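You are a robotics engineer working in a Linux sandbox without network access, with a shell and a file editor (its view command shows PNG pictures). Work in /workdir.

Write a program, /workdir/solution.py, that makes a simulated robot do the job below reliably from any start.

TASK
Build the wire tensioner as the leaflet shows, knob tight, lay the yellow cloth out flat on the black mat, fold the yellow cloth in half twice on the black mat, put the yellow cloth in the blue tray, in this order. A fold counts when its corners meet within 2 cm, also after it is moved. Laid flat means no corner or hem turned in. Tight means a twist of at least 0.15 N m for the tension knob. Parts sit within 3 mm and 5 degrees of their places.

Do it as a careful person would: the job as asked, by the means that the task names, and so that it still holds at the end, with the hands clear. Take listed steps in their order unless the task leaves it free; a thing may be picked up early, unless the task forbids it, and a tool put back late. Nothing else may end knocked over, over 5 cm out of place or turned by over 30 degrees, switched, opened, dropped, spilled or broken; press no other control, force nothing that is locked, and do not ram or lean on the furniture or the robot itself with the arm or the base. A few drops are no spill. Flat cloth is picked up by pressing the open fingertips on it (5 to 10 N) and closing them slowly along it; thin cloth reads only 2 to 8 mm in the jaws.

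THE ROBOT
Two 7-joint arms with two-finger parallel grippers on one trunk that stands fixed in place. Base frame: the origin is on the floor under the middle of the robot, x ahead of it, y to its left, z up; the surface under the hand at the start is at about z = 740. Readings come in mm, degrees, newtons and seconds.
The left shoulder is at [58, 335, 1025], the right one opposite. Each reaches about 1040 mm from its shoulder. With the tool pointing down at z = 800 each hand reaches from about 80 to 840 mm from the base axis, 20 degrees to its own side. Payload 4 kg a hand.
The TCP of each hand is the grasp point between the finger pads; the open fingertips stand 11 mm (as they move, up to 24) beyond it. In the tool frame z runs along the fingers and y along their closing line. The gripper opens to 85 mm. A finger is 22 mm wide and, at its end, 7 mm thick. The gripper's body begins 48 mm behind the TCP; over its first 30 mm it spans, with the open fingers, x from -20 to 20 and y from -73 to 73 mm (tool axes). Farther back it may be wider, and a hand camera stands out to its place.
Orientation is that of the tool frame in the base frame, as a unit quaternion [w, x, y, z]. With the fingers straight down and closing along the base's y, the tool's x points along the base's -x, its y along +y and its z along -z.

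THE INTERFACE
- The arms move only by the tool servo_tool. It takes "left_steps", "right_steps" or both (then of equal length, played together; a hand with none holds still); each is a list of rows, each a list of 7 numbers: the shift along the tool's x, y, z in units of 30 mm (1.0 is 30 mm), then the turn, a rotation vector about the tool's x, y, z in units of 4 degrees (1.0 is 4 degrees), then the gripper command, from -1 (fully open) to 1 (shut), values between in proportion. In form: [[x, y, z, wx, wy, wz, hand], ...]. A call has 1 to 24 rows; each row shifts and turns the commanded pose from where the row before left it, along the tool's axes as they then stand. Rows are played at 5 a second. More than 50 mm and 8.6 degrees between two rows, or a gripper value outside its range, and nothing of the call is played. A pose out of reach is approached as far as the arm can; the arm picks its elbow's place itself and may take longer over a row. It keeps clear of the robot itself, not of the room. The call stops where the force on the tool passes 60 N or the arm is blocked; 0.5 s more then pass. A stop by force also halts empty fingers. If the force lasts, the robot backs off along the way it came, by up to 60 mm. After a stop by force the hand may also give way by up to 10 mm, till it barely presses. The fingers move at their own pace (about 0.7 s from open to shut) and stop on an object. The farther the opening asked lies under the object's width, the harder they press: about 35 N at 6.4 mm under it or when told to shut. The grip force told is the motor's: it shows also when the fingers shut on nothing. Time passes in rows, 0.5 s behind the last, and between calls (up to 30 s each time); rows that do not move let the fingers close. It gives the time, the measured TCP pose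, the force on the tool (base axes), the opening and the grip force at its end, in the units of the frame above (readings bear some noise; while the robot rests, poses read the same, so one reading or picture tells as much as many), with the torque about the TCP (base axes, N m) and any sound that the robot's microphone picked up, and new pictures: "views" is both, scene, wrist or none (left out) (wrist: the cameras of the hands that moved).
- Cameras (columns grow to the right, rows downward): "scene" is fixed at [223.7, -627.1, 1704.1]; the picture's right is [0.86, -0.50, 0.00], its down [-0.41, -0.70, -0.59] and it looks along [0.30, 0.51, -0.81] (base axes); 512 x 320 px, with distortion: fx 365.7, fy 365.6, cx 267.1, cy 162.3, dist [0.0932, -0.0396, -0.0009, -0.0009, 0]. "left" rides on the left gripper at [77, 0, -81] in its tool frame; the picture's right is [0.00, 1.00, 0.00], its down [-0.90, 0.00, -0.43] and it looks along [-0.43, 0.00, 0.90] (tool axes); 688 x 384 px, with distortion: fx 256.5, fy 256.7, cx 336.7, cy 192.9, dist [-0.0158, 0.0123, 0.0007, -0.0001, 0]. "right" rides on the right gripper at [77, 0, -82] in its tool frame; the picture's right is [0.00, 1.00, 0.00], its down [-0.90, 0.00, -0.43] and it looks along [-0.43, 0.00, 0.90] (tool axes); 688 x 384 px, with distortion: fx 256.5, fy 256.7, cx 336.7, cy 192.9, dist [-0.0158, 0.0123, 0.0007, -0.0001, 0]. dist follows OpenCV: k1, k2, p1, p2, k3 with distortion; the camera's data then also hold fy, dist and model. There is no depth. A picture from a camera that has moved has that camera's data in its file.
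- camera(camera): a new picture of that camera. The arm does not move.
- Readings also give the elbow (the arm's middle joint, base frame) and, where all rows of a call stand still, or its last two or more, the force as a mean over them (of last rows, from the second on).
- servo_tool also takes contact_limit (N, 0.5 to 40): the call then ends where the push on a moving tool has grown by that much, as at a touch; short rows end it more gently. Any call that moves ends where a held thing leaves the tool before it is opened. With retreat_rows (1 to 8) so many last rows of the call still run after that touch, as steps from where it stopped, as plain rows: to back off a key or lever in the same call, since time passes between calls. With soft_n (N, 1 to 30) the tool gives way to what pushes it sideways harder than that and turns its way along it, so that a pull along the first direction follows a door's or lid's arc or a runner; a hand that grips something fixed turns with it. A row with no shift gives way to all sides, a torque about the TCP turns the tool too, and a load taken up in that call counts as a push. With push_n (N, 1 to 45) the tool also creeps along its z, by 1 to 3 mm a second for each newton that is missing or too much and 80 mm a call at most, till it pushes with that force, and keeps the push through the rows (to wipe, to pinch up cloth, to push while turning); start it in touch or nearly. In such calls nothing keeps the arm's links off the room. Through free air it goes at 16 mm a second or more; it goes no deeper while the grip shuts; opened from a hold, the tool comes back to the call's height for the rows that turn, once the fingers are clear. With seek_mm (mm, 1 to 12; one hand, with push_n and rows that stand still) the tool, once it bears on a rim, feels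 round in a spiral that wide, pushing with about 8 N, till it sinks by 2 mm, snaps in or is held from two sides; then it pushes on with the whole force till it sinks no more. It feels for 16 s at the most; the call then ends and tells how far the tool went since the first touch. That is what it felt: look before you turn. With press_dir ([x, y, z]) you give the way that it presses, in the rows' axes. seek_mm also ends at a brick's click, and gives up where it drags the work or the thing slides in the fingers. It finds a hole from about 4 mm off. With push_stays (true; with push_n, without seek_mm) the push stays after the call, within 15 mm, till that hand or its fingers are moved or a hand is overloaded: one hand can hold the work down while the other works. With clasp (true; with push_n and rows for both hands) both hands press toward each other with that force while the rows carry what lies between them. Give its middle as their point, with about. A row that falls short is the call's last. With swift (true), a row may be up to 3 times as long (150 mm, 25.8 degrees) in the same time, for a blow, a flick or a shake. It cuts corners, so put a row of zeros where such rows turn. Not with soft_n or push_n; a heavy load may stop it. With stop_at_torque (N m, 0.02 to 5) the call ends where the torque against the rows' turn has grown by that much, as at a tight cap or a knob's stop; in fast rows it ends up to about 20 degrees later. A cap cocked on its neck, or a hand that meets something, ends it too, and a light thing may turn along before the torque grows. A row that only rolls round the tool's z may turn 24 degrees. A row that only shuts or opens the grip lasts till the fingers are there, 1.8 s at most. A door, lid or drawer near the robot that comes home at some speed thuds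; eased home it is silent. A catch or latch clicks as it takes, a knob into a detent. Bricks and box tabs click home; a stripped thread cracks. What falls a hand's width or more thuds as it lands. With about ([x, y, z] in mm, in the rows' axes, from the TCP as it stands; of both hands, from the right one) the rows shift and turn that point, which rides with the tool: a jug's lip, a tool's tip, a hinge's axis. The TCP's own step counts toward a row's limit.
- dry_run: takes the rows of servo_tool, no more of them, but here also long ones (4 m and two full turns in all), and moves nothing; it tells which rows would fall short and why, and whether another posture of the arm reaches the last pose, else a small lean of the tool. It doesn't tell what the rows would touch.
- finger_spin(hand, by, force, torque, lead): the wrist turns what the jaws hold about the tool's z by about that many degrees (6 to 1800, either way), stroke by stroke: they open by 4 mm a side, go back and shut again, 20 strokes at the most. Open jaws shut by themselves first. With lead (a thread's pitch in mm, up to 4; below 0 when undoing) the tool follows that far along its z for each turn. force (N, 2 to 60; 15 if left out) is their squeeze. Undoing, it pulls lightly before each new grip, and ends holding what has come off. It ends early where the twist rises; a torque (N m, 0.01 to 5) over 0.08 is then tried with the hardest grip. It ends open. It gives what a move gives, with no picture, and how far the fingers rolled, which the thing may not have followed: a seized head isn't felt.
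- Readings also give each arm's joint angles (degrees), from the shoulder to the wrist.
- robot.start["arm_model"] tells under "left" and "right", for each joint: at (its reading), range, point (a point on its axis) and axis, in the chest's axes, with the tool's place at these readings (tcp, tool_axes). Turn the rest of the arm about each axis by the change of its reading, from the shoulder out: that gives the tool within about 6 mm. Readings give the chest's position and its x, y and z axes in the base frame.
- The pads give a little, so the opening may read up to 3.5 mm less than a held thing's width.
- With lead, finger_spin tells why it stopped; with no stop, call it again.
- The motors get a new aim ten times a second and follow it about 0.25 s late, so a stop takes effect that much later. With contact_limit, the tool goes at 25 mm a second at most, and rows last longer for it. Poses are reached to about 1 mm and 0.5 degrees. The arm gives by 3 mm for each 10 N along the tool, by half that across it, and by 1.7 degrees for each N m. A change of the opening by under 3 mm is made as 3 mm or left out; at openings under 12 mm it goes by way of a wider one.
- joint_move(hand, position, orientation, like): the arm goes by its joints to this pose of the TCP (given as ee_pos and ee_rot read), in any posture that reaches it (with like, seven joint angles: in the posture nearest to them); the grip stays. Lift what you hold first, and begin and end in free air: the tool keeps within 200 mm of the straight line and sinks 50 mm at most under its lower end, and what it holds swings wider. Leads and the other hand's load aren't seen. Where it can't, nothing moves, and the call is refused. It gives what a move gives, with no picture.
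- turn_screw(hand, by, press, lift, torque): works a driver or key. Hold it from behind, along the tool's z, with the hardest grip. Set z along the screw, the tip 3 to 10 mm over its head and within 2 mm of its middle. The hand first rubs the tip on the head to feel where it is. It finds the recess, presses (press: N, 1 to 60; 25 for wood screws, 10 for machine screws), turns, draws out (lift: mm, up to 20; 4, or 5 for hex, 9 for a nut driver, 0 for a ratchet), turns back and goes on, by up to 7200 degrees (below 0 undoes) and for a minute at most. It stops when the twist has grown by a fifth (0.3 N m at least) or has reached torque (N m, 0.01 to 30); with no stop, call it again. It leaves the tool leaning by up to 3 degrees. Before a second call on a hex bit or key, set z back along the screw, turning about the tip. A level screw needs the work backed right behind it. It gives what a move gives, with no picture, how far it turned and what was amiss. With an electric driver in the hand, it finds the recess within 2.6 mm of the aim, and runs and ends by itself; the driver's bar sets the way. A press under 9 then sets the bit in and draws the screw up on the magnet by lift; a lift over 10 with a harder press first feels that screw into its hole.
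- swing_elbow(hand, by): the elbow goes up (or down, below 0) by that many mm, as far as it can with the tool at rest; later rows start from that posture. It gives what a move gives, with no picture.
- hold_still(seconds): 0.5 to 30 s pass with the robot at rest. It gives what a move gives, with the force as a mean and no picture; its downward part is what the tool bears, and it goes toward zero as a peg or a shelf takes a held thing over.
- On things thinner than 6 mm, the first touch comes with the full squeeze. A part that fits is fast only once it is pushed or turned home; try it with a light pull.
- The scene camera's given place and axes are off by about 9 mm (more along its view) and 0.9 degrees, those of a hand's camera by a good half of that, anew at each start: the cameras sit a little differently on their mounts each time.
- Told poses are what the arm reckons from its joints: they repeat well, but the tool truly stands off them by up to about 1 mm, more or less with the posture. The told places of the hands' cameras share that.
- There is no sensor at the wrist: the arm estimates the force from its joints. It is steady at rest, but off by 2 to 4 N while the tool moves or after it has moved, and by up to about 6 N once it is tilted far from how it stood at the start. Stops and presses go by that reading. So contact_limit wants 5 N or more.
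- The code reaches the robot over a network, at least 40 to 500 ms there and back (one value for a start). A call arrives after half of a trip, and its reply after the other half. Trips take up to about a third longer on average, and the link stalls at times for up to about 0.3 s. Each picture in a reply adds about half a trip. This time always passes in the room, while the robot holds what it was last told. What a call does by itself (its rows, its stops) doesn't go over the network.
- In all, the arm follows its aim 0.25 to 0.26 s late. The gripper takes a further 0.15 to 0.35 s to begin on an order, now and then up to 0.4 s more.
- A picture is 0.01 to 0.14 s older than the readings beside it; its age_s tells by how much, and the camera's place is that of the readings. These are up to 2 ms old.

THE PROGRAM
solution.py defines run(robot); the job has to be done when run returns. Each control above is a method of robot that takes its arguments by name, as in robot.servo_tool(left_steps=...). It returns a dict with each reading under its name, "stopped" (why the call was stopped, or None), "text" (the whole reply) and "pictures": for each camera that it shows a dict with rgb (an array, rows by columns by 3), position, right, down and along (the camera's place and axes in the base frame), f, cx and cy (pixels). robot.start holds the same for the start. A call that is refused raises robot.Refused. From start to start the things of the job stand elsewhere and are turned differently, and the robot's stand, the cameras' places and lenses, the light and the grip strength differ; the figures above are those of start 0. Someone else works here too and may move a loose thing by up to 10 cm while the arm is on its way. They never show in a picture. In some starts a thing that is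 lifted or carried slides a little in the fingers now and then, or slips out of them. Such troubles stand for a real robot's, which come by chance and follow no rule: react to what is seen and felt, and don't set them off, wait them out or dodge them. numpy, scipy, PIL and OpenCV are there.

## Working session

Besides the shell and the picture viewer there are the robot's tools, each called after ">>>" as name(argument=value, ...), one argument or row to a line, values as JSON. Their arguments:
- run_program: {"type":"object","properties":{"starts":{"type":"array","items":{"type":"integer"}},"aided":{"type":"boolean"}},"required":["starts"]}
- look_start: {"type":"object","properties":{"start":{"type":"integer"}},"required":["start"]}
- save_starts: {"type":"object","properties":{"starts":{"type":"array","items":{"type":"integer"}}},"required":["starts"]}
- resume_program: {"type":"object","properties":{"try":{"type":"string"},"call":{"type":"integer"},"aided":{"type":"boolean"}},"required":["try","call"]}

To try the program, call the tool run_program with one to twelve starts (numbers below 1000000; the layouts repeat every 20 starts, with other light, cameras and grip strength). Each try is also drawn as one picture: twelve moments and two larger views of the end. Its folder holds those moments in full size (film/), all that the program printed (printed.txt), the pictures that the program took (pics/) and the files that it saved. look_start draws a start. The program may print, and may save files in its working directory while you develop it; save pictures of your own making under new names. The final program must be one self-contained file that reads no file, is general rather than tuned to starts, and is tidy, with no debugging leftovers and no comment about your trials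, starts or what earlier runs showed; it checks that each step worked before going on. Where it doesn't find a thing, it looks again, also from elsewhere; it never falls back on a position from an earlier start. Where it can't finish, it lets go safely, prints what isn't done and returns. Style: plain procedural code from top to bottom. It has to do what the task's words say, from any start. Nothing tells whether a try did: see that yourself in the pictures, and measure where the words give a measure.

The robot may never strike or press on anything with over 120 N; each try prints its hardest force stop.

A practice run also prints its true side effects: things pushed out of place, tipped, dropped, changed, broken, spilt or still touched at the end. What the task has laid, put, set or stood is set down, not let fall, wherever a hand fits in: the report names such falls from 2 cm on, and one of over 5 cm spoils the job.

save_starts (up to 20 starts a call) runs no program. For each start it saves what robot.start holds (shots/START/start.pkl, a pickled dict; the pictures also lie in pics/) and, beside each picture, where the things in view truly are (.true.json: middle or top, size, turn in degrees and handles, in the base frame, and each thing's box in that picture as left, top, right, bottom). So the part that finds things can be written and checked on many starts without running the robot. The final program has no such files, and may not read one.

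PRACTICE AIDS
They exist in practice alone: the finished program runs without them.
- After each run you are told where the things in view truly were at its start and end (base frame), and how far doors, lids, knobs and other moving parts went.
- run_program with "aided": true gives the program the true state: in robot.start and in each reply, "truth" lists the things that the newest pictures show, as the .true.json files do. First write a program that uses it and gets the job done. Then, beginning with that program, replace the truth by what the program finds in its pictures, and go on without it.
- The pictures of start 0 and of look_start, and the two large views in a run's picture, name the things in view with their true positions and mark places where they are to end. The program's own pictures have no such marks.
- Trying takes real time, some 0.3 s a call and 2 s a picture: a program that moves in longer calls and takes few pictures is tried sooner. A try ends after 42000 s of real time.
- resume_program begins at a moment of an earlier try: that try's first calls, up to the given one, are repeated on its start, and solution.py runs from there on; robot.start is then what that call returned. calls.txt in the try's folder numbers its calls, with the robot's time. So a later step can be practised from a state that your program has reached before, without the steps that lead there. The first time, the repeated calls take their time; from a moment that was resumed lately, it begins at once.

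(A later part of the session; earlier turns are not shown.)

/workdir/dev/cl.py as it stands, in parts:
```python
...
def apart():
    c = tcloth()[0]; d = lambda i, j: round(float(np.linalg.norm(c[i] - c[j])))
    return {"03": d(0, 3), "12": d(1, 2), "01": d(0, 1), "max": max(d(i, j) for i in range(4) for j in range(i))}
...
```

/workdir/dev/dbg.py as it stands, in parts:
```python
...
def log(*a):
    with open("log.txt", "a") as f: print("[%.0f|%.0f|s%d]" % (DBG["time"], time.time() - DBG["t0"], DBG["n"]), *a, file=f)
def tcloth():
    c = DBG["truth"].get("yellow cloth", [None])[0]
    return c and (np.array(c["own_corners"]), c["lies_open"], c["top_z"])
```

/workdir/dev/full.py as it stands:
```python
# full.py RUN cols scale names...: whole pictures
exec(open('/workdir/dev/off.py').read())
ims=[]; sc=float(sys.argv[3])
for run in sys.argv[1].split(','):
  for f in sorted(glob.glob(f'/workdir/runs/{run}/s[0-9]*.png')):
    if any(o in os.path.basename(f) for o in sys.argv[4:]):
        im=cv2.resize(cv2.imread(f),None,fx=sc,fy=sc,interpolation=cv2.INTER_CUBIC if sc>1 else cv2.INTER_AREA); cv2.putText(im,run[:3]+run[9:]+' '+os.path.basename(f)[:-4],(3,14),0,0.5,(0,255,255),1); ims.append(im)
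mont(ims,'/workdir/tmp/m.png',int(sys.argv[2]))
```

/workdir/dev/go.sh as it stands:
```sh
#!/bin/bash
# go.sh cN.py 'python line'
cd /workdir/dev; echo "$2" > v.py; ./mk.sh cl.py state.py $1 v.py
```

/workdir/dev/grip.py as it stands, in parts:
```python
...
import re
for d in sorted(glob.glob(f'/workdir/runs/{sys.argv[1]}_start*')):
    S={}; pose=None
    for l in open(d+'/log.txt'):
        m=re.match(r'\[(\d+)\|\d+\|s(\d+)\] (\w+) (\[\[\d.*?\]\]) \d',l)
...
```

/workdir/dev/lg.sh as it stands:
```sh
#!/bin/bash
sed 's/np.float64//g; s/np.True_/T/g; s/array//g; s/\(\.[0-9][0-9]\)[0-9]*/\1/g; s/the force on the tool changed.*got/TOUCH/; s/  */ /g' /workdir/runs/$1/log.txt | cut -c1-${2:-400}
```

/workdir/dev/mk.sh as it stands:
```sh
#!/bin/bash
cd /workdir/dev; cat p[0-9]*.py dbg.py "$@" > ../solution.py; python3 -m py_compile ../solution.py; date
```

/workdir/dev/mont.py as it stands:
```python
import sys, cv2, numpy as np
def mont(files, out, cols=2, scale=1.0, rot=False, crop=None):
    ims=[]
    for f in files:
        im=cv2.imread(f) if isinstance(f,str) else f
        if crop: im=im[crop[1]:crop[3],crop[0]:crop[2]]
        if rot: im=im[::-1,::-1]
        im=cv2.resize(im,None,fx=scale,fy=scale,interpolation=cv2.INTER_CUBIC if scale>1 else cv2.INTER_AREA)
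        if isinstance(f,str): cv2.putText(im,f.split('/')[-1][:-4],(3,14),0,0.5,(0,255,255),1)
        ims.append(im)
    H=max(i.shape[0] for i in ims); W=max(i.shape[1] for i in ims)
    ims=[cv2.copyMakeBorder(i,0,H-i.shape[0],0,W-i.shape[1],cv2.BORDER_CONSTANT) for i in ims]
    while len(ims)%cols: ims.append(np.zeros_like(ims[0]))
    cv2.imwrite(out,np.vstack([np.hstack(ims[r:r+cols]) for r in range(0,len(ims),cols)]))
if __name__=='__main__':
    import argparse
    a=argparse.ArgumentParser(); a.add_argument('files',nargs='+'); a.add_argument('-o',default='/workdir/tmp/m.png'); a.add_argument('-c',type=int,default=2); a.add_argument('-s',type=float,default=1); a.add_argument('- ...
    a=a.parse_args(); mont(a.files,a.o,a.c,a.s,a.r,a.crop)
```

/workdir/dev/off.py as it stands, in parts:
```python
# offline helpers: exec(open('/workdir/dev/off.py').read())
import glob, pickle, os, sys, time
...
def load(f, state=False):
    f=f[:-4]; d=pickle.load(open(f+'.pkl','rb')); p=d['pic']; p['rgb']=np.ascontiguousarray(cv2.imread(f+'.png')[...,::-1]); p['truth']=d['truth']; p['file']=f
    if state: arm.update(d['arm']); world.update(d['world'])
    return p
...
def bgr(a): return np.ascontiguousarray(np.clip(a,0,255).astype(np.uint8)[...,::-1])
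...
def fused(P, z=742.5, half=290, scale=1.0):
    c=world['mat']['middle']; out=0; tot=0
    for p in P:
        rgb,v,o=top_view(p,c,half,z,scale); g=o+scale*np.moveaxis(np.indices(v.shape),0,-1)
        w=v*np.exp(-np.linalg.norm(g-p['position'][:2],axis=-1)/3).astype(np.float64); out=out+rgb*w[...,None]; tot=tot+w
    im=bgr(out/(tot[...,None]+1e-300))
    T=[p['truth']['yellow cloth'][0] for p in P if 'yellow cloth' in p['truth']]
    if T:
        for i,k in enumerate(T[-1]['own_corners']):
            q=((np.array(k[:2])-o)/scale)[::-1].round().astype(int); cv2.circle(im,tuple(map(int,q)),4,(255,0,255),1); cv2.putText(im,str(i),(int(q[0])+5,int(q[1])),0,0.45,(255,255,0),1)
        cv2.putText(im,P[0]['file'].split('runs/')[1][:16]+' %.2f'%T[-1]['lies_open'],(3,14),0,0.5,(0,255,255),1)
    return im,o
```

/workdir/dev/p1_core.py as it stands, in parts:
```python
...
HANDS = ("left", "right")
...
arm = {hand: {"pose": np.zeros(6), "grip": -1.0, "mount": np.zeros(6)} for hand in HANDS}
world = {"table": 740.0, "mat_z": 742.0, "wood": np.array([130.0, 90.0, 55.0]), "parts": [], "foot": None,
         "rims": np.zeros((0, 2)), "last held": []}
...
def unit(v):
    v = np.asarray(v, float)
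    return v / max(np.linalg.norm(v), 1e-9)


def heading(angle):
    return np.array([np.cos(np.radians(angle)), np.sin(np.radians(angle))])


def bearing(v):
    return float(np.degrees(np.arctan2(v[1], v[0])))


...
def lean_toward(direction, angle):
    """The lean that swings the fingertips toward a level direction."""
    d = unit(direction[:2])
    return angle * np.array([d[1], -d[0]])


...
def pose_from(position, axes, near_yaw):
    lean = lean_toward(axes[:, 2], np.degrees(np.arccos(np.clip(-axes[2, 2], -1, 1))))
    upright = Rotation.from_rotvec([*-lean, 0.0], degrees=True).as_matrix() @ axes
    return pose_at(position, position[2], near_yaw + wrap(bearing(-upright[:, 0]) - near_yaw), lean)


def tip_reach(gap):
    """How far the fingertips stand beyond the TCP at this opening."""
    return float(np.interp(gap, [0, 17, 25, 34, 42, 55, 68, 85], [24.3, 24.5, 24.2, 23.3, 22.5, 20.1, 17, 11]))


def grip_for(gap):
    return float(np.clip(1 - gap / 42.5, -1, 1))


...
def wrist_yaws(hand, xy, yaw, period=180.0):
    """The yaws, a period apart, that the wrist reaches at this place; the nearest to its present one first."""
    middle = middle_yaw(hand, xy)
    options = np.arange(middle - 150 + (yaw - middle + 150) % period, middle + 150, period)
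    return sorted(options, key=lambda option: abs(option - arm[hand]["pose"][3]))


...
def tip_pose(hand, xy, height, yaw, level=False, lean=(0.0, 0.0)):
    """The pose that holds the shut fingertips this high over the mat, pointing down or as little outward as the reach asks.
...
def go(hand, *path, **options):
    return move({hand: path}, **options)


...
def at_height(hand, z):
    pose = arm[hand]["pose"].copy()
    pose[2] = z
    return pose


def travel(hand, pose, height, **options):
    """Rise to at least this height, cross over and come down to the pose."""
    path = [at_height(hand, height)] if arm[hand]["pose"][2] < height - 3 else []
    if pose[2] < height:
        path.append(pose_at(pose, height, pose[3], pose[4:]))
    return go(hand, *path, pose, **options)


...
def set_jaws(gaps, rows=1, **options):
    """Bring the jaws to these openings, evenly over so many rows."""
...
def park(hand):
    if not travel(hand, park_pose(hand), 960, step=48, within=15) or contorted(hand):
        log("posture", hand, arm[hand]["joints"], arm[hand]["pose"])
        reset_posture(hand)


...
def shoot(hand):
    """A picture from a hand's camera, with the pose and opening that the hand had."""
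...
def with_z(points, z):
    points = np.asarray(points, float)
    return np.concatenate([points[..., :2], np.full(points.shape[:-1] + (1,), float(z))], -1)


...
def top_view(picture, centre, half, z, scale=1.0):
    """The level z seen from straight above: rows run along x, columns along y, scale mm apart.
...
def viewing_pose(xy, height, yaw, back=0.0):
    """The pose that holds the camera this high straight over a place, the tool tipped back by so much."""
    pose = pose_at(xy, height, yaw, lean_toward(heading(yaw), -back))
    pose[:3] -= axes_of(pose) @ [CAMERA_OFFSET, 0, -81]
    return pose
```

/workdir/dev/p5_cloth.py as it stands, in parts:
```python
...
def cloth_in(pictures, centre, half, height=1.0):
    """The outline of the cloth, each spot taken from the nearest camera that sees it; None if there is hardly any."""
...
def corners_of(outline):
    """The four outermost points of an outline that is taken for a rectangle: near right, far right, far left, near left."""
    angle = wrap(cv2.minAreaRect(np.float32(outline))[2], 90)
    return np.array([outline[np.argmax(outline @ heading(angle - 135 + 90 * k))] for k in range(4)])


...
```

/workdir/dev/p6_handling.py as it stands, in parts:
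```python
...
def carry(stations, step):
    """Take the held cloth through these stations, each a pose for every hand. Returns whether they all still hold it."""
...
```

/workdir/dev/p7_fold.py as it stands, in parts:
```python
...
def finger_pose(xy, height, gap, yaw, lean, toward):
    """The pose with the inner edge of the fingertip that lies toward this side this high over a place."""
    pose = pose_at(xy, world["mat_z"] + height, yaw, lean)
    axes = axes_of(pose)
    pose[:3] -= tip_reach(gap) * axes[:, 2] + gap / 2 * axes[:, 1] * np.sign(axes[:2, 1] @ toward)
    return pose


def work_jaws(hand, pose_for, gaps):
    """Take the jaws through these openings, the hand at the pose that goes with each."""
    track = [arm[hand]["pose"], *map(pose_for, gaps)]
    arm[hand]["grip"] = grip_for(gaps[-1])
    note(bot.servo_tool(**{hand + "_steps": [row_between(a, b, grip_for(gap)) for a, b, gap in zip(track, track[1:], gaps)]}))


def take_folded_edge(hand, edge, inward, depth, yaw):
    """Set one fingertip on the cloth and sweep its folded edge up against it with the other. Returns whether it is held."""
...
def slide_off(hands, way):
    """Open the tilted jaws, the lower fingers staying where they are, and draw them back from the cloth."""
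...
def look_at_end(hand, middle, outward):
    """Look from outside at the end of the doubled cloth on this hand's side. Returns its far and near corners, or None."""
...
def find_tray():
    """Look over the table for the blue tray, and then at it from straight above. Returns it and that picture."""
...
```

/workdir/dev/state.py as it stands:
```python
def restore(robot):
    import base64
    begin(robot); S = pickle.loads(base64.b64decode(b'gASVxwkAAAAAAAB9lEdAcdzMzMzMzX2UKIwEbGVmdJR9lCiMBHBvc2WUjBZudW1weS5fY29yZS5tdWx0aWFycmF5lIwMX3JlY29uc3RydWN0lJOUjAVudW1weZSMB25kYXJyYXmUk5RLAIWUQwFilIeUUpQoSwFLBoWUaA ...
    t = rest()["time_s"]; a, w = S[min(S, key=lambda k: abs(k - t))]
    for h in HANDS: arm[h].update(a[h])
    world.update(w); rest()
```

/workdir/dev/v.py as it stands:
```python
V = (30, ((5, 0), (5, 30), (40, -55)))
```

View /workdir/tmp/m.png

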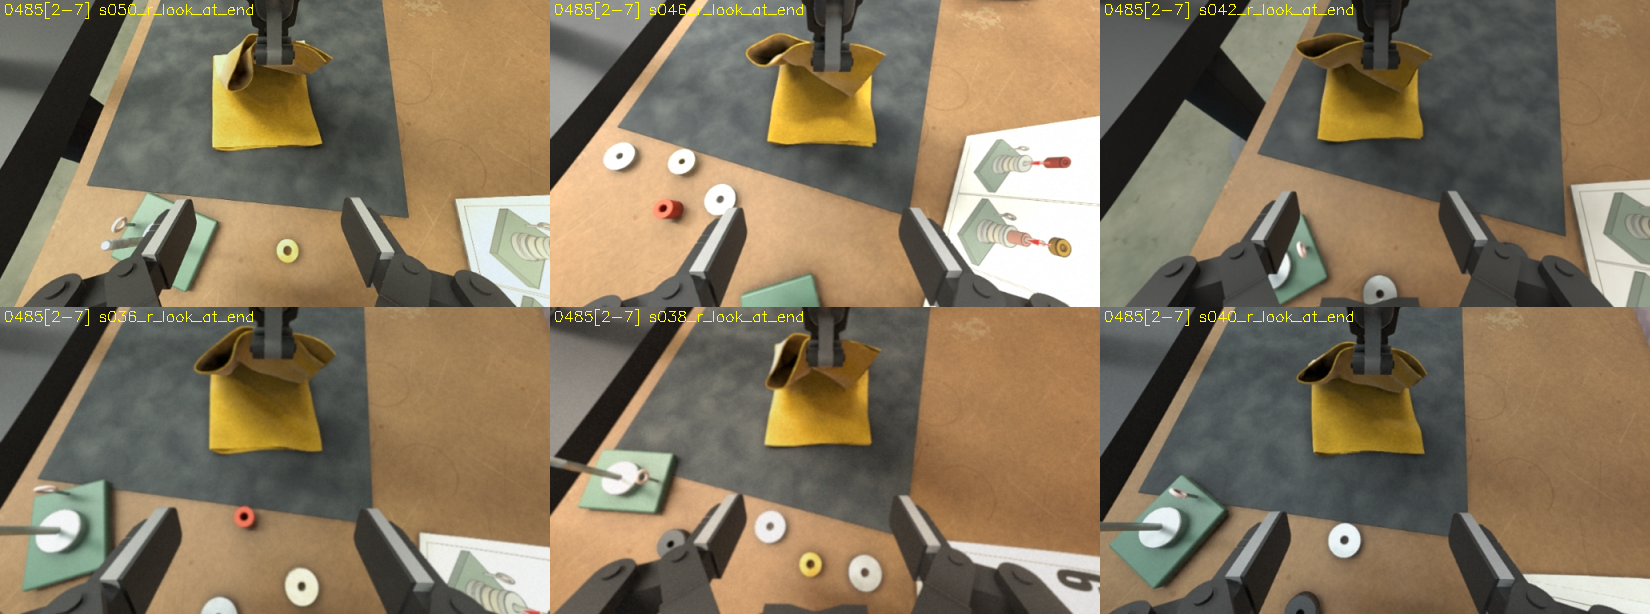

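```bash
cd /workdir/dev; for r in 049 050 051 052 053 054 056 057; do echo == $r; ./lg.sh ${r}_start62 170 | grep -v "tray {" | cut -d']' -f2- | tail -n +1 | awk 'NR<=1 || NR>2' | head -14; done; cat c24.py | head -40
```

```text
== 049
 start [591, -96, 743] [[5, -8, 1], [1, 3, 3], [3, 8, 9]] max 18 open 0.28 gap 85.2 [-1.6 -0.4 -0. ]
 sweep [594, -99, 743] [[2, -6, 2], [1, 3, 3], [2, 7, 8]] max 14 open 0.28 gap 37.7 [-1.3 -0.6 7.2]
 sweep [586, -92, 743] [[-3, -4, 3], [1, 2, 4], [4, 5, 8]] max 12 open 0.27 gap 20.4 [ 1.5 -2.4 7.6]
 sweep [582, -90, 743] [[-2, -4, 5], [2, 2, 6], [6, 6, 9]] max 13 open 0.27 gap 16.8 [ 1.6 -0.4 7.5]
 sweep [570, -83, 744] [[-3, -3, 6], [1, 3, 8], [3, 2, 20]] max 20 open 0.26 gap 3.6 [-3.6 0.8 9.2]
 shut [570, -83, 744] [[-3, -3, 6], [1, 3, 8], [3, 2, 20]] max 20 open 0.26 gap 3.6 [-3.6 0.8 9.2]
 lift50 [579, -88, 754] [[-27, 15, 36], [-24, 21, 37], [-24, 21, 50]] max 59 open 0.26 gap 3.1 [-2.1 2.8 -1.5]
 lift140 [580, -89, 754] [[-64, 42, 134], [-61, 47, 135], [-61, 48, 148]] max 167 open 0.23 gap 3.1 [-2.7 1.1 -1.5]
 lift230 [554, -71, 755] [[-78, 55, 223], [-75, 61, 224], [-76, 61, 237]] max 256 open 0.16 gap 3.1 [-2.4 -1. -2.1]
 laid [612, 28, 743] [[10, 103, 14], [6, 107, 15], [9, 107, 28]] max 111 open 0.28 gap 3.1 [-1.8 -0.3 -0.7]
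 posture right [ 40.7 5.4 64.4 101.3 174.9 -76.5 -65.4] [ 379.8 -429.7 1059.2 -90.3 0.1 -0.1]
== 050
 V (0, 14, 0, 60, 3.0, 12, 1.0) 5
 hover [591, -96, 743] [[5, -8, 1], [1, 3, 3], [3, 8, 9]] max 18 open 0.28 gap 60.5 [-2. 1.2 0.1] [-18. -30. -14.] 793.0
 pressed [591, -96, 743] [[5, -8, 2], [1, 3, 4], [1, 10, 14]] max 22 open 0.28 gap 61.9 [-2. 1.4 9.3] [15. 45. 9.] 762.0
 shut [586, -90, 743] [[-24, 11, 11], [-22, 15, 4], [-9, 35, 14]] max 39 open 0.27 gap 3.6 [-0.7 -0.2 11.5] [ 11. -27. 4.] 769.3
 lift50 [583, -96, 743] [[-36, 27, 48], [-33, 32, 41], [-20, 51, 50]] max 74 open 0.26 gap 3.6 [-1.5 0.8 -1.5] [-19. -20. 1.] 805.9
 lift120 [588, -97, 743] [[-64, 46, 127], [-62, 51, 121], [-49, 70, 130]] max 156 open 0.23 gap 3.6 [-2.4 1.6 -1.5] [-16. -38. -19.] 885.8
== 051
 V (0, -18, 0, 56, 0.0, 12, 0.5) 0
 hover [591, -96, 743] [[5, -8, 1], [1, 3, 3], [3, 8, 9]] max 18 open 0.28 gap 56.4 [-2.5 0.9 -0.2] [-21. -48. 4.] 795.6
 pressed [591, -96, 742] [[5, -8, 1], [1, 3, 2], [3, 7, 2]] max 15 open 0.28 gap 56.9 [-2.2 1.4 10.7] [-16. 2. 1.] 764.5
 shut [577, -86, 743] [[2, -7, 1], [-2, 5, 1], [-1, 10, 2]] max 17 open 0.25 gap 5.3 [-1.4 -0.3 11.8] [ -3. -39. -12.] 769.8
 lift50 [591, -95, 743] [[2, -7, 2], [-42, -1, 6], [-36, 35, 38]] max 67 open 0.26 gap 2.4 [-2.8 0.2 0.2] [ -4. -39. -11.] 805.6
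 lift120 [591, -95, 743] [[2, -7, 2], [-63, 14, 90], [-59, 53, 118]] max 144 open 0.24 gap 2.4 [-2.1 0.7 -1.3] [-15. -21. -15.] 886.8
== 052
 V (0, 12, 0, 82, 4.2, 18, 1.0) 5
 hover [591, -96, 743] [[5, -8, 1], [1, 3, 3], [3, 8, 9]] max 18 open 0.28 gap 82.3 [-1.9 1.4 0.1] [-23. -32. -13.] 785.7
 pressed [591, -96, 743] [[5, -8, 1], [1, 3, 3], [3, 7, 8]] max 17 open 0.28 gap 86.4 [-2.2 3. 14.6] [ 0. 47. 12.] 753.2
 shut [551, -69, 743] [[-5, 2, 10], [0, 8, 10], [3, 11, 17]] max 20 open 0.23 gap 6.5 [ 1.6 -1.4 17.3] [ 3. -53. 3.] 768.5
 short [(([532., -58., 816., 233., 0., 0.]), ([527., -54., 802., 233., 1., 1.]), ([ 52., 56., 28., 67., -26., 64., -77.]))] 
 lift50 [538, -56, 770] [[-9, 2, 16], [-4, 8, 16], [-1, 12, 24]] max 27 open 0.23 gap 4.8 [-1.7 0. -2.8] [-10. -9. -17.] 802.0
 lift120 [515, -40, 855] [[-8, 2, 16], [-4, 8, 16], [0, 12, 23]] max 26 open 0.15 gap 4.8 [-1.6 0.1 -2. ] [-12. -6. 0.] 886.6
== 053
 V (90, 41, -27, 82, 0.0, 8, 0.5) 0
 hover [591, -96, 743] [[5, -8, 1], [1, 3, 3], [3, 8, 9]] max 18 open 0.28 gap 82.3 [-1.7 2.2 -0.4] [-44. -33. -8.] 952.0
 pressed [591, -96, 743] [[5, -8, 1], [1, 3, 3], [3, 8, 9]] max 18 open 0.28 gap 82.3 [-1.5 1.1 -0.6] [-23. -7. 11.] 938.4
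 shut [591, -96, 743] [[5, -8, 1], [1, 3, 3], [3, 8, 9]] max 18 open 0.28 gap 0.0 [-1.9 0.9 -0.9] [-21. -28. 15.] 912.2
 short [(([ 545., 70., 816., -217., 0., 0.]), ([558., 61., 912., -69., -5., 0.]), ([ -0., 85., -118., 73., 92., 114., 175.]))] 
 lift50 [591, -96, 743] [[5, -8, 1], [1, 3, 3], [3, 8, 9]] max 18 open 0.28 gap 0.0 [-2.1 1. 0.4] [-28. -27. 11.] 912.5
 short [(([ 517., 91., 886., -217., 0., 0.]), ([558., 61., 913., -69., -5., 0.]), ([ -0., 85., -118., 73., 92., 114., 175.]))] 
 lift120 [591, -96, 743] [[5, -8, 1], [1, 3, 3], [3, 8, 9]] max 18 open 0.28 gap 0.0 [-2.1 0.9 0.4] [-26. -27. 9.] 912.6
== 054
 V (90, 41, -30, 82, 0.0, 8, 0.5) 0
 hover [591, -96, 743] [[5, -8, 1], [1, 3, 3], [3, 8, 9]] max 18 open 0.28 gap 82.3 [-2.6 0.8 -1. ] [ -6. -43. -7.] 788.2
 pressed [591, -96, 743] [[5, -8, 1], [1, 3, 3], [3, 8, 9]] max 18 open 0.28 gap 80.4 [-4.2 2.4 7.3] [ 0. -16. -4.] 754.5
 shut [583, -92, 753] [[4, -6, -3], [-5, 3, 0], [1, 0, 17]] max 21 open 0.25 gap 5.5 [-1.3 0.6 7.9] [37. -8. -6.] 765.8
 lift50 [569, -83, 788] [[3, -6, 4], [-5, 3, 7], [1, 0, 23]] max 23 open 0.23 gap 5.3 [-1.2 0.4 0. ] [-13. -21. 4.] 807.2
 lift120 [543, -62, 867] [[4, -6, 4], [-5, 4, 8], [1, 0, 23]] max 23 open 0.15 gap 5.3 [-1.5 0.9 -1.5] [-10. -26. 4.] 886.4
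== 056
 V (30, 18)
 pushed [586, -92, 743] [[-2, -8, 3], [0, 4, 2], [-4, 10, 6]] xy 18 3d 18 open 0.27 top 764.0 gap 30.0
 shut [581, -92, 743] [[-3, 0, 13], [-4, 2, 5], [-8, 5, 9]] xy 9 3d 13 open 0.26 top 774.0 gap 3.6
 hung [507, -24, 743] [[-37, 12, 245], [-37, 14, 236], [-41, 17, 241]] xy 44 3d 248 open 0.15 top 1003.0 gap 3.6
 laid [475, 344, 772] [[58, 173, -11], [54, 170, -20], [51, 167, -15]] xy 182 3d 183 open 0.26 top 799.0 gap 3.1
 open [475, 343, 772] [[64, 170, -13], [50, 174, -24], [45, 175, -22]] xy 182 3d 183 open 0.27 top 799.0 gap 40.3
 end [475, 343, 772] [[64, 170, -13], [50, 174, -24], [45, 175, -23]] xy 182 3d 183 open 0.27 top 799.0 gap 85.2
== 057
 V (27, 27, 50)
 left True
 hover [595, -92, 743] [[5, -8, 2], [1, 3, 3], [3, 8, 9]] xy 16 3d 18 open 0.27 top 769.0 gap [47.3, 4.1]
 raised [595, -93, 743] [[5, -8, 2], [1, 4, 4], [1, 10, 11]] xy 18 3d 21 open 0.24 top 822.0 gap [48.5, 4.1]
 [ 481.6 -100.1 828.2 -78.1 3.8 -20. ] [483.1 -95.5 835.7 -77.9 4.2 -19.6]
 shut [587, -82, 742] [[5, -1, 1], [7, -2, 15], [-2, 19, 12]] xy 23 3d 24 open 0.22 top 823.0 gap [4.1, 4.1]
 freed [587, -82, 742] [[5, -1, 1], [7, -2, 15], [-2, 19, 12]] xy 23 3d 24 open 0.26 top 766.0 gap [4.1, 40.1]
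 hung [543, -21, 752] [[-52, 18, 203], [-53, 24, 222], [-54, 39, 214]] xy 67 3d 229 open 0.13 top 980.0 gap [3.6, 40.1]
 laid [469, 317, 775] [[41, 213, -30], [51, 212, -16], [29, 200, -19]] xy 218 3d 219 open 0.28 top 795.0 gap [3.6, 40.1]
 open [468, 318, 776] [[41, 212, -31], [60, 213, -24], [46, 212, -15]] xy 221 3d 223 open 0.28 top 795.0 gap [54.0, 40.1]
 end [468, 318, 776] [[45, 216, -31], [55, 218, -30], [40, 215, -16]] xy 225 3d 227 open 0.29 top 795.0 gap [85.2, 40.1]
def layers(tag, cam="right"):
    truth_of(bot.camera(camera=cam)); c = tcloth()[0][ORDER]
    log(tag, c[0].round().astype(int).tolist(), (c[1:] - c[0]).round().astype(int).tolist(), "max", apart()["max"], "open", tcloth()[1], "gap", arm["left"]["gap"], arm["left"]["force"], (arm["left"]["torque"] * 100).round(), arm["left"]["pose"][2])
def take_stack(outer, inward, wide, thick, force, share, yaw):
    def pose_for(gap, height=thick):
        spot = outer + (wide - (1 - share) * (wide - gap)) * inward
        return finger_pose(spot, height, gap, yaw, lean_toward(inward, min(np.degrees(np.arcsin(min(thick / max(gap, 1), 1))), MOST)), inward)
    arm["left"]["grip"] = grip_for(wide)
    travel("left", pose_for(wide, 35), over_stud(), step=48); rest(); layers("hover")
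    lower("left", pose_for(wide, thick - 1), 5, 8); hold("left", 4, push_n=force); layers("pressed")
    gaps = [wide] * 2 + list(np.linspace(wide, 0, 14)[1:]) + [0]
    track = [pose_for(g) for g in gaps]
    note(bot.servo_tool(left_steps=[row_between(a, b, grip_for(g)) for a, b, g in zip(track, track[1:], gaps[1:])], push_n=force))
    arm["left"]["grip"] = 1.0
def run(robot):
    global ORDER
    restore(robot); ORDER = [1, 0, 3, 2]; log("V", V, MOST)
    outline = cloth_in([shoot(h) for h in HANDS], world["mat"]["middle"], 330); layers("start")
    c = corners_of(outline); corner = c[1]; diagonal = unit(c[3] - c[1])
    turn, out, aside, wide, thick, force, share = V
    inward = heading(bearing(diagonal) + turn); side = heading(bearing(inward) + 90); yaw = 160 + wrap(bearing(inward) + 90 - 160, 180)
    arm["right"]["grip"] = -1.0
    travel("right", viewing_pose(corner + (-150, -130), world["table"] + 215, 215, 62), over_stud(), step=48, within=15)
    take_stack(corner - out * inward + aside * side, inward, wide, thick, force, share, yaw); shoot("right", "shut"); layers("shut")
    spot = arm["left"]["pose"][:2]
    for on, h in ((15, 50), (50, 120)):
        carry([{"left": tip_pose("left", spot + on * diagonal, h, yaw)}], 15); shoot("right", "lift"); layers("lift%d" % h)
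```

```bash
cd /workdir/dev && python3 - <<'EOF'
import json,glob,numpy as np
for i in range(20):
    T={}
    for f in glob.glob(f'/workdir/shots/{i}/pics/*.true.json'):
        for x in json.load(open(f))['things']: T[x['name']]=x
    g=lambda n:[round(v) for v in (T[n].get('middle') or T[n].get('top'))[:2]]+[round(T[n].get('turn',T[n].get('turned',0)) or 0)] if n in T else None
    m=g('black mat'); f=g('tensioner foot')
    print(i,'mat',m[:2],'foot',f, 'rel',f and [f[0]-m[0],f[1]-m[1]],'tray',g('blue tray'),'tub',g('white tub'))
print(T['blue tray'])
EOF
grep -n "def foot_obstacles" -A32 p4_tensioner.py | head -70; grep -n "def over_stud" -A4 p*.py
```

```text
62:def foot_obstacles():
63-    """The foot's plate, and its stud and the two places where its eyelet may stand."""
64-    middle, along = world["foot"]["middle"], heading(world["foot"]["yaw"])
65-    return [(plate_points(), 2)], [([middle], 8), ([middle + 42 * along, middle - 42 * along], 0)]
66-
67-
68-def picking_yaw(part, gap):
69-    """The yaw that leaves the most room round the hand at this part; of equally good ones, one that needs little turning."""
70-    low, tall = foot_obstacles()
71-    low += [([other["top"]], other["radius"]) for other in world["parts"] if distance(other["top"], part["top"]) > 15]
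72-    tall.append((world["leaflet"], -25))
73-    target = stacking_yaw()
74-    return max(wrist_yaws("right", part["top"], 0.0, 10.0),
75-               key=lambda yaw: min(room_for_hand(part["top"], yaw, gap, low, tall), 18) - 0.02 * abs(yaw - target))
76-
77-
78-def stacking_yaw():
79-    """A yaw that keeps the fingers off the foot's eyelet and the camera off the leaflet."""
80-    foot = world["foot"]
81-    options = [(yaw, off) for off in (-25, 0, 25) for yaw in wrist_yaws("right", foot["middle"], foot["yaw"] + off)]
82-    return max(options, key=lambda o: min(room_for_hand(foot["middle"], o[0], 55, [], [(world["leaflet"], -25)]), 25)
83-               - 0.05 * abs(o[0] + 80) - 0.15 * abs(o[1]))[0]
84-
85-
86-def inspect_part(part, gap):
87-    """Look at a part from straight above. Returns it as now seen, with the yaw to take it at, or None if it is gone."""
88-    for _ in range(3):
89-        yaw = picking_yaw(part, gap)
90-        travel("right", viewing_pose(part["top"][:2] - 10 * heading(yaw), over_stud() + 81, yaw), over_stud())
91-        world["parts"] = [other for other in world["parts"] if distance(other["top"], part["top"]) > 25]
92-        seen = [other for other in remember(shoot("right"), part["top"], 150) if other["kind"] == part["kind"]]
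93-        if not seen:
94-            return None
p4_tensioner.py:5:def over_stud():
p4_tensioner.py-6-    """The TCP height at which a held part clears the stud."""
p4_tensioner.py-7-    return world["table"] + STUD_HEIGHT + 42
p4_tensioner.py-8-
p4_tensioner.py-9-Traceback (most recent call last):
  File "<stdin>", line 7, in <module>
  File "<stdin>", line 6, in <lambda>
TypeError: 'NoneType' object is not subscriptable
```

```bash
cd /workdir/dev && python3 - <<'EOF'
import json,glob,numpy as np
for i in range(20):
    T={}
    for f in glob.glob(f'/workdir/shots/{i}/pics/*.true.json'):
        for x in json.load(open(f))['things']: T[x['name']]=x
    if i==0: print({k:v for k,v in T['blue tray'].items()}, T['black mat'])
    def g(n):
        if n not in T: return None
        v=[x for k,x in T[n].items() if k.startswith(('middle','top')) and isinstance(x,list)][0]
        return [round(a) for a in v[:2]]
    m=g('black mat'); f=g('tensioner foot')
    print(i,'mat',m,'foot',f, 'rel',f and m and [f[0]-m[0],f[1]-m[1]],'tray',g('blue tray'),'tub',g('white tub'))
EOF
```

```text
{'name': 'blue tray', 'centre': [470.0, 471.0, 752.0], 'size': [220.0, 240.0, 25.0], 'yaw': -89.0, 'tilt': 0, 'foot_top_z': [740.0, 765.0], 'box': [389, 22, 592, 205]} {'name': 'black mat', 'top': [545.0, 100.0, 742.0], 'size': [440.0, 420.0], 'yaw': -90.0}Traceback (most recent call last):
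  File "<stdin>", line 11, in <module>
  File "<stdin>", line 9, in g
IndexError: list index out of range
```

```bash
cd /workdir/dev && python3 - <<'EOF'
import json,glob,numpy as np
for i in range(20):
    T={}
    for f in glob.glob(f'/workdir/shots/{i}/pics/*.true.json'):
        for x in json.load(open(f))['things']: T[x['name']]=x
    def g(n):
        if n not in T: return None
        return [round(a) for a in (T[n].get('centre') or T[n]['top'])[:2]]
    m=g('black mat'); f=g('tensioner foot')
    print(i,'mat',m,'foot',f, 'rel',f and m and [f[0]-m[0],f[1]-m[1]],'tray',g('blue tray'),T.get('blue tray',{}).get('yaw'),'tub',g('white tub'))
EOF
```

```text
0 mat [545, 100] foot [398, -181] rel [-147, -281] tray [470, 471] -89.0 tub None
1 mat [445, 50] foot [402, -233] rel [-43, -283] tray [377, 417] -89.0 tub [592, 426]
2 mat [545, 50] foot [730, -352] rel [185, -402] tray [473, 447] -84.0 tub [720, 377]
3 mat [595, 50] foot [490, -413] rel [-105, -463] tray [522, 398] -91.0 tub None
4 mat [445, 100] foot [449, -151] rel [4, -251] tray [351, 457] -91.0 tub None
5 mat [445, 0] foot [416, -389] rel [-29, -389] tray None None tub None
6 mat [545, 100] foot [398, -208] rel [-147, -308] tray [474, 465] -96.0 tub [706, 458]
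7 mat [595, 50] foot [486, -234] rel [-109, -284] tray [502, 408] -91.0 tub None
8 mat [445, 50] foot [299, -270] rel [-146, -320] tray [369, 403] -91.0 tub None
9 mat [445, -50] foot [307, -328] rel [-138, -278] tray [368, 315] -93.0 tub [634, 287]
10 mat [545, 100] foot [468, -150] rel [-77, -250] tray None None tub None
11 mat [445, 50] foot [377, -185] rel [-68, -235] tray [378, 431] -87.0 tub [687, 353]
12 mat [495, 50] foot [411, -223] rel [-84, -273] tray [417, 417] -96.0 tub [757, 366]
13 mat [445, 100] foot [551, -276] rel [106, -376] tray [371, 449] -98.0 tub None
14 mat [595, 0] foot [469, -342] rel [-126, -342] tray [526, 374] -86.0 tub None
15 mat [445, 0] foot [311, -273] rel [-134, -273] tray [378, 378] -87.0 tub None
16 mat [445, 0] foot [290, -242] rel [-155, -242] tray [358, 389] -95.0 tub [631, 364]
17 mat [445, 0] foot [304, -254] rel [-141, -254] tray [356, 356] -87.0 tub [631, 330]
18 mat [495, 100] foot [370, -182] rel [-125, -282] tray [417, 484] -91.0 tub [690, 431]
19 mat [445, 0] foot [384, -288] rel [-61, -288] tray [368, 369] -86.0 tub None
```

```bash
cd /workdir/dev && cat > c30.py <<'EOF'
def layers(tag, cam="right"):
    if cam: shoot(cam, tag)
    c = tcloth()[0][ORDER]
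    log(tag, c[0].round().astype(int).tolist(), (c[1:] - c[0]).round().astype(int).tolist(), "max", apart()["max"], "open", tcloth()[1], "top", tcloth()[2], "gap", [round(arm[h]["gap"], 1) for h in HANDS])
def side_look(spot, way, tag):
    arm["left"]["grip"] = -1.0
    travel("left", viewing_pose(spot + 80 * way, world["table"] + 190, wrist_yaws("left", spot, bearing(way), 360.0)[0], 45), 860, step=48, within=15); layers(tag, "left")
def take_stack(corners):
    creased, free = corners[:2]
    far = unit(free - creased); inward = heading(bearing(far) + 90); yaw = bearing(far) + 90
    top, height = creased + 45 * far + 22 * inward, V["height"]
    raised = tip_pose("left", top + 12 * inward, height, yaw, lean=lean_toward(far, 25) + lean_toward(inward, -20))
    log("edge", take_folded_edge("left", creased + 12 * inward, far, 22, yaw), arm["left"]["gap"]); carry([{"left": raised}], 12)
    seen = look_at_end("right", free - 30 * far - 20 * inward, -inward); layers("raised", None); log(seen)
    corner = with_z(seen[0], world["mat_z"] + 3)
    hem = unit(with_z(top, world["mat_z"] + height) - corner)
    fingers = unit([*inward, -np.tan(np.radians(V["tilt"]))])
    sag = unit(np.cross(hem, fingers))
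    axes = np.column_stack([np.cross(sag, fingers), sag, fingers])
    def pose_for(gap, depth=28):
        return pose_from(corner + 75 * hem + 12 * sag + (depth - tip_reach(gap)) * fingers, axes, -170)
    arm["right"]["grip"] = grip_for(70)
    log(pose_for(70), go("right", pose_for(70, -65), pose_for(70, -30)), go("right", pose_for(70), step=8)); layers("under"); shoot("left", "under")
    work_jaws("right", pose_for, [60, 50, 40, 30, 30])
    spot, yaw, lean = seen[0] - V["along"] * far + V["depth"] * inward, bearing(far) - 180, lean_toward(inward, 90 - V["tilt"])
    go("right", finger_pose(spot, 10, 30, yaw, lean, -inward), step=6); layers("slid"); shoot("left", "slid")
    work_jaws("right", lambda gap: finger_pose(spot, 10, gap, yaw, lean, -inward), [20, 10, 0, 0, 0]); layers("shut"); shoot("left", "shut")
    set_jaws({"left": 30}); go("left", at_height("left", arm["left"]["pose"][2] + 60))
    return spot, far, inward, yaw
def run(robot):
    global ORDER
    restore(robot); ORDER = [1, 0, 3, 2]; log("V", V)
    outline = cloth_in([shoot(h) for h in HANDS], world["mat"]["middle"], 330); layers("start", None)
    park("right"); tray, _ = find_tray()
    c = corners_of(outline); spot, far, inward, yaw = take_stack(c)
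    arm["left"]["grip"] = -1.0
    travel("left", viewing_pose((430, 330), 1050, 90, 55), 1000, step=48, within=15)
    diagonal = unit(c[3] - c[1])
    for on, h, lean in ((10, 50, 45), (60, 150, 40), (110, 235, 40)):
        carry([{"right": tip_pose("right", spot + on * diagonal, h, yaw, lean=lean_toward(inward, lean))}], 15); layers("lift%d" % h, "left")
    travel("left", viewing_pose((430, 760), 1000, 90, 55), 1000, step=48, within=15)
    way = heading(-48 + tray["yaw"]); end = tray["middle"] + 70 * way; inward = heading(90 + tray["yaw"]); yaw = tray["yaw"] - 180
    for back, h, lean in ((170, 240, 55), (150, 180, 55), (70, 95, 50), (20, 35, 50), (0, 10, 50)):
        carry([{"right": tip_pose("right", end - back * way, h - 0.14 * lean, yaw, lean=lean_toward(inward, lean))}], 20); layers("lay%d" % h, "left")
    slide_off(["right"], -inward); layers("off", "left")
    park("right"); side_look(end, heading(-20), "side"); find_tray(); layers("end", None)
EOF
./go.sh c30.py 'V = dict(height=100, tilt=40, along=22, depth=24)'
```

```text
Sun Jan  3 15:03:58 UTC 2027
```

>>> resume_program(
  try="048_start62",
  call=129,
  aided=true,
)

```text
start 62: the program crashed; ended at 364 s after 51 calls; force stops 0; side effects: none; picture: runs/060_start62/film.png
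truly, at the start (base frame, mm): tensioner foot middle [730.0, -352.0, 791.0], turned -84.0 degrees; pressure disc middle [565.0, -306.0, 744.0], turned -170.0 degrees; felt pad middle [549.0, -450.0, 745.0], turned -151.0 degrees; felt pad middle [720.0, -216.0, 745.0], turned -149.0 degrees; pressure disc middle [447.0, -293.0, 744.0], turned -89.0 degrees; buffer sleeve middle [615.0, -361.0, 751.0], turned -172.0 degrees; thrust collar middle [632.0, -200.0, 744.0], turned -26.0 degrees; tension knob middle [371.0, -294.0, 748.0], turned -21.0 degrees; yellow cloth middle [722.0, 377.0, 760.0], its own corners [[750.0, 453.0, 781.0], [636.0, 443.0, 745.0], [669.0, 293.0, 776.0], [785.0, 308.0, 745.0]], 25% lying open; black mat top [545.0, 50.0, 742.0], turned -90.0 degrees; tray top [473.0, 447.0, 744.0], turned -84.0 degrees; blue tray middle [473.0, 447.0, 752.0], turned -84.0 degrees
truly, at the end (base frame, mm): tensioner foot middle [730.0, -352.0, 791.0], turned -84.0 degrees; pressure disc middle [565.0, -306.0, 744.0], turned -170.0 degrees; felt pad middle [549.0, -450.0, 745.0], turned -151.0 degrees; felt pad middle [720.0, -216.0, 745.0], turned -149.0 degrees; pressure disc middle [447.0, -293.0, 744.0], turned -89.0 degrees; buffer sleeve middle [615.0, -361.0, 751.0], turned -172.0 degrees; thrust collar middle [632.0, -200.0, 744.0], turned -26.0 degrees; tension knob middle [371.0, -294.0, 748.0], turned -21.0 degrees; yellow cloth middle [466.0, 429.0, 748.0], its own corners [[557.0, 358.0, 746.0], [553.0, 370.0, 745.0], [552.0, 378.0, 754.0], [555.0, 372.0, 748.0]], 28% lying open; black mat top [545.0, 50.0, 742.0], turned -90.0 degrees; tray top [478.0, 435.0, 744.0], turned -85.0 degrees; blue tray middle [478.0, 435.0, 752.0], turned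 -85.0 degrees
Traceback (most recent call last):
  File "solution.py", line 1980, in run
    park("right"); side_look(end, heading(-20), "side"); find_tray(); layers("end", None)
                   ~~~~~~~~~^^^^^^^^^^^^^^^^^^^^^^^^^^^
  File "solution.py", line 1941, in side_look
    travel("left", viewing_pose(spot + 80 * way, world["table"] + 190, wrist_yaws("left", spot, bearing(way), 360.0)[0], 45), 860, step=48, within=15); layers(tag, "left")
                                                                       ~~~~~~~~~~~~~~~~~~~~~~~~~~~~~~~~~~~~~~~~~~~~~^^^
IndexError: list index out of range
```

```bash
cd /workdir/dev && ./lg.sh 060_start62 250; python3 full.py 060_start62 4 0.62 look_at_end under slid shut lift lay off side
```

```text
[288|1|s0] V {'height': 100, 'tilt': 40, 'along': 22, 'depth': 24}
[288|2|s2] start [591, -96, 743] [[5, -8, 1], [1, 3, 3], [3, 8, 9]] max 18 open 0.28 top 765.0 gap [85.2, 85.2]
[294|5|s3] tray {'middle': ([473.4, 446. ]), 'sides': ([242.4, 221.9]), 'yaw': 5.57}
[304|23|s3] edge True 4.1
[308|35|s4] raised [579, -111, 746] [[7, -6, 6], [4, 5, 4], [4, 12, 6]] max 18 open 0.21 top 858.0 gap [4.1, 85.2]
[308|35|s4] [([ 584.5, -111.8]), ([525.7, -89.3])]
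[316|65|s4] [ 523.6 -104.9 784.8 -214.1 48.9 10.5] True True
[316|67|s5] under [579, -111, 746] [[8, -6, 6], [4, 5, 4], [4, 12, 6]] max 18 open 0.21 top 858.0 gap [4.1, 70.1]
[320|89|s7] slid [589, -104, 755] [[6, -7, 6], [1, 3, 2], [-1, 8, 3]] max 17 open 0.2 top 858.0 gap [4.1, 30.0]
[322|105|s9] shut [581, -101, 764] [[4, -7, 8], [1, 0, 2], [-2, 3, 1]] max 14 open 0.2 top 858.0 gap [4.1, 4.8]
[330|160|s11] lift50 [573, -96, 809] [[5, -7, 9], [1, 0, 3], [-1, 3, 0]] max 15 open 0.24 top 821.0 gap [85.2, 4.3]
[333|173|s12] lift150 [533, -64, 910] [[4, -6, 9], [1, 1, 2], [-2, 3, 0]] max 14 open 0.14 top 923.0 gap [85.2, 4.3]
[335|183|s13] lift235 [493, -35, 995] [[5, -5, 9], [1, 1, 2], [-1, 4, -1]] max 15 open 0.14 top 1007.0 gap [85.2, 4.3]
[348|237|s14] lay240 [421, 501, 994] [[4, -8, 7], [1, 1, 2], [-1, 4, 1]] max 14 open 0.14 top 1007.0 gap [85.2, 4.3]
[350|249|s15] lay180 [436, 488, 930] [[4, -8, 8], [1, 0, 3], [-1, 4, 1]] max 15 open 0.15 top 943.0 gap [85.2, 4.3]
[353|259|s16] lay95 [495, 433, 848] [[4, -7, 8], [1, 1, 2], [-1, 4, 0]] max 14 open 0.19 top 859.0 gap [85.2, 4.3]
[354|268|s17] lay35 [534, 400, 788] [[4, -7, 8], [1, 1, 2], [-1, 4, 1]] max 14 open 0.25 top 800.0 gap [85.2, 4.3]
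[356|275|s18] lay10 [547, 389, 770] [[4, -8, 8], [1, 0, 2], [-1, 3, 1]] max 14 open 0.26 top 783.0 gap [85.2, 4.3]
[359|289|s19] off [553, 370, 745] [[4, -12, 1], [2, 2, 3], [-1, 8, 9]] max 22 open 0.28 top 765.0 gap [85.2, 25.9]
```

View /workdir/tmp/m.png

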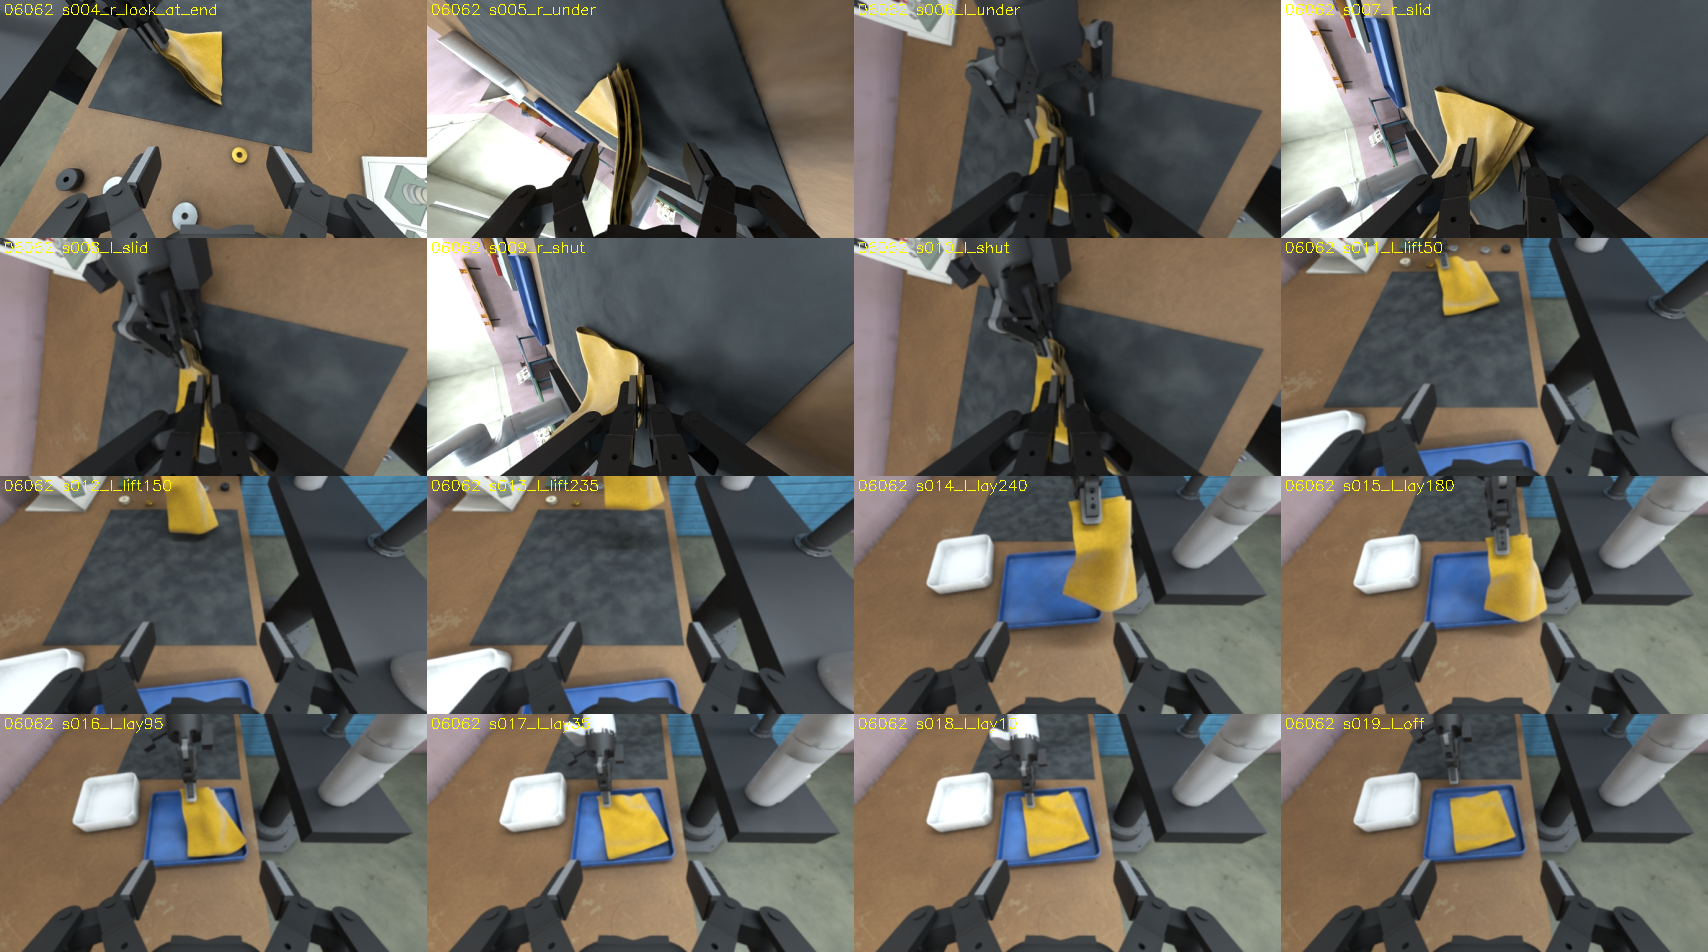

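```bash
cd /workdir/dev; cat > f2pics.py <<'EOF'
exec(open('/workdir/dev/off.py').read())
import re
ims=[]
for d in sorted(glob.glob(f'/workdir/runs/{sys.argv[1]}_start*')):
    for l in open(d+'/log.txt'):
        m=re.match(r'\[(\d+)\|\d+\|s(\d+)\] %s '%sys.argv[2],l)
        if m:
            p=load(glob.glob(f'{d}/s{int(m.group(2)):03d}*.png')[0],True); c=np.array(p['truth']['yellow cloth'][0]['own_corners'])
            rgb,v,o=top_view(p,np.median(c,0)[:2]+(-80,65),125,746,0.6); im=bgr(rgb)
            for k in c: cv2.circle(im,tuple(int(x) for x in ((k[:2]-o)/0.6)[::-1]),2,(255,0,255),-1)
            im=np.ascontiguousarray(im[::-1,::-1]); cv2.putText(im,d.split('start')[-1],(3,20),0,0.7,(0,0,255),2); ims.append(im)
mont(ims,'/workdir/tmp/m.png',4)
EOF
python3 f2pics.py 048 FOLD2
```

```text
(no output)
```

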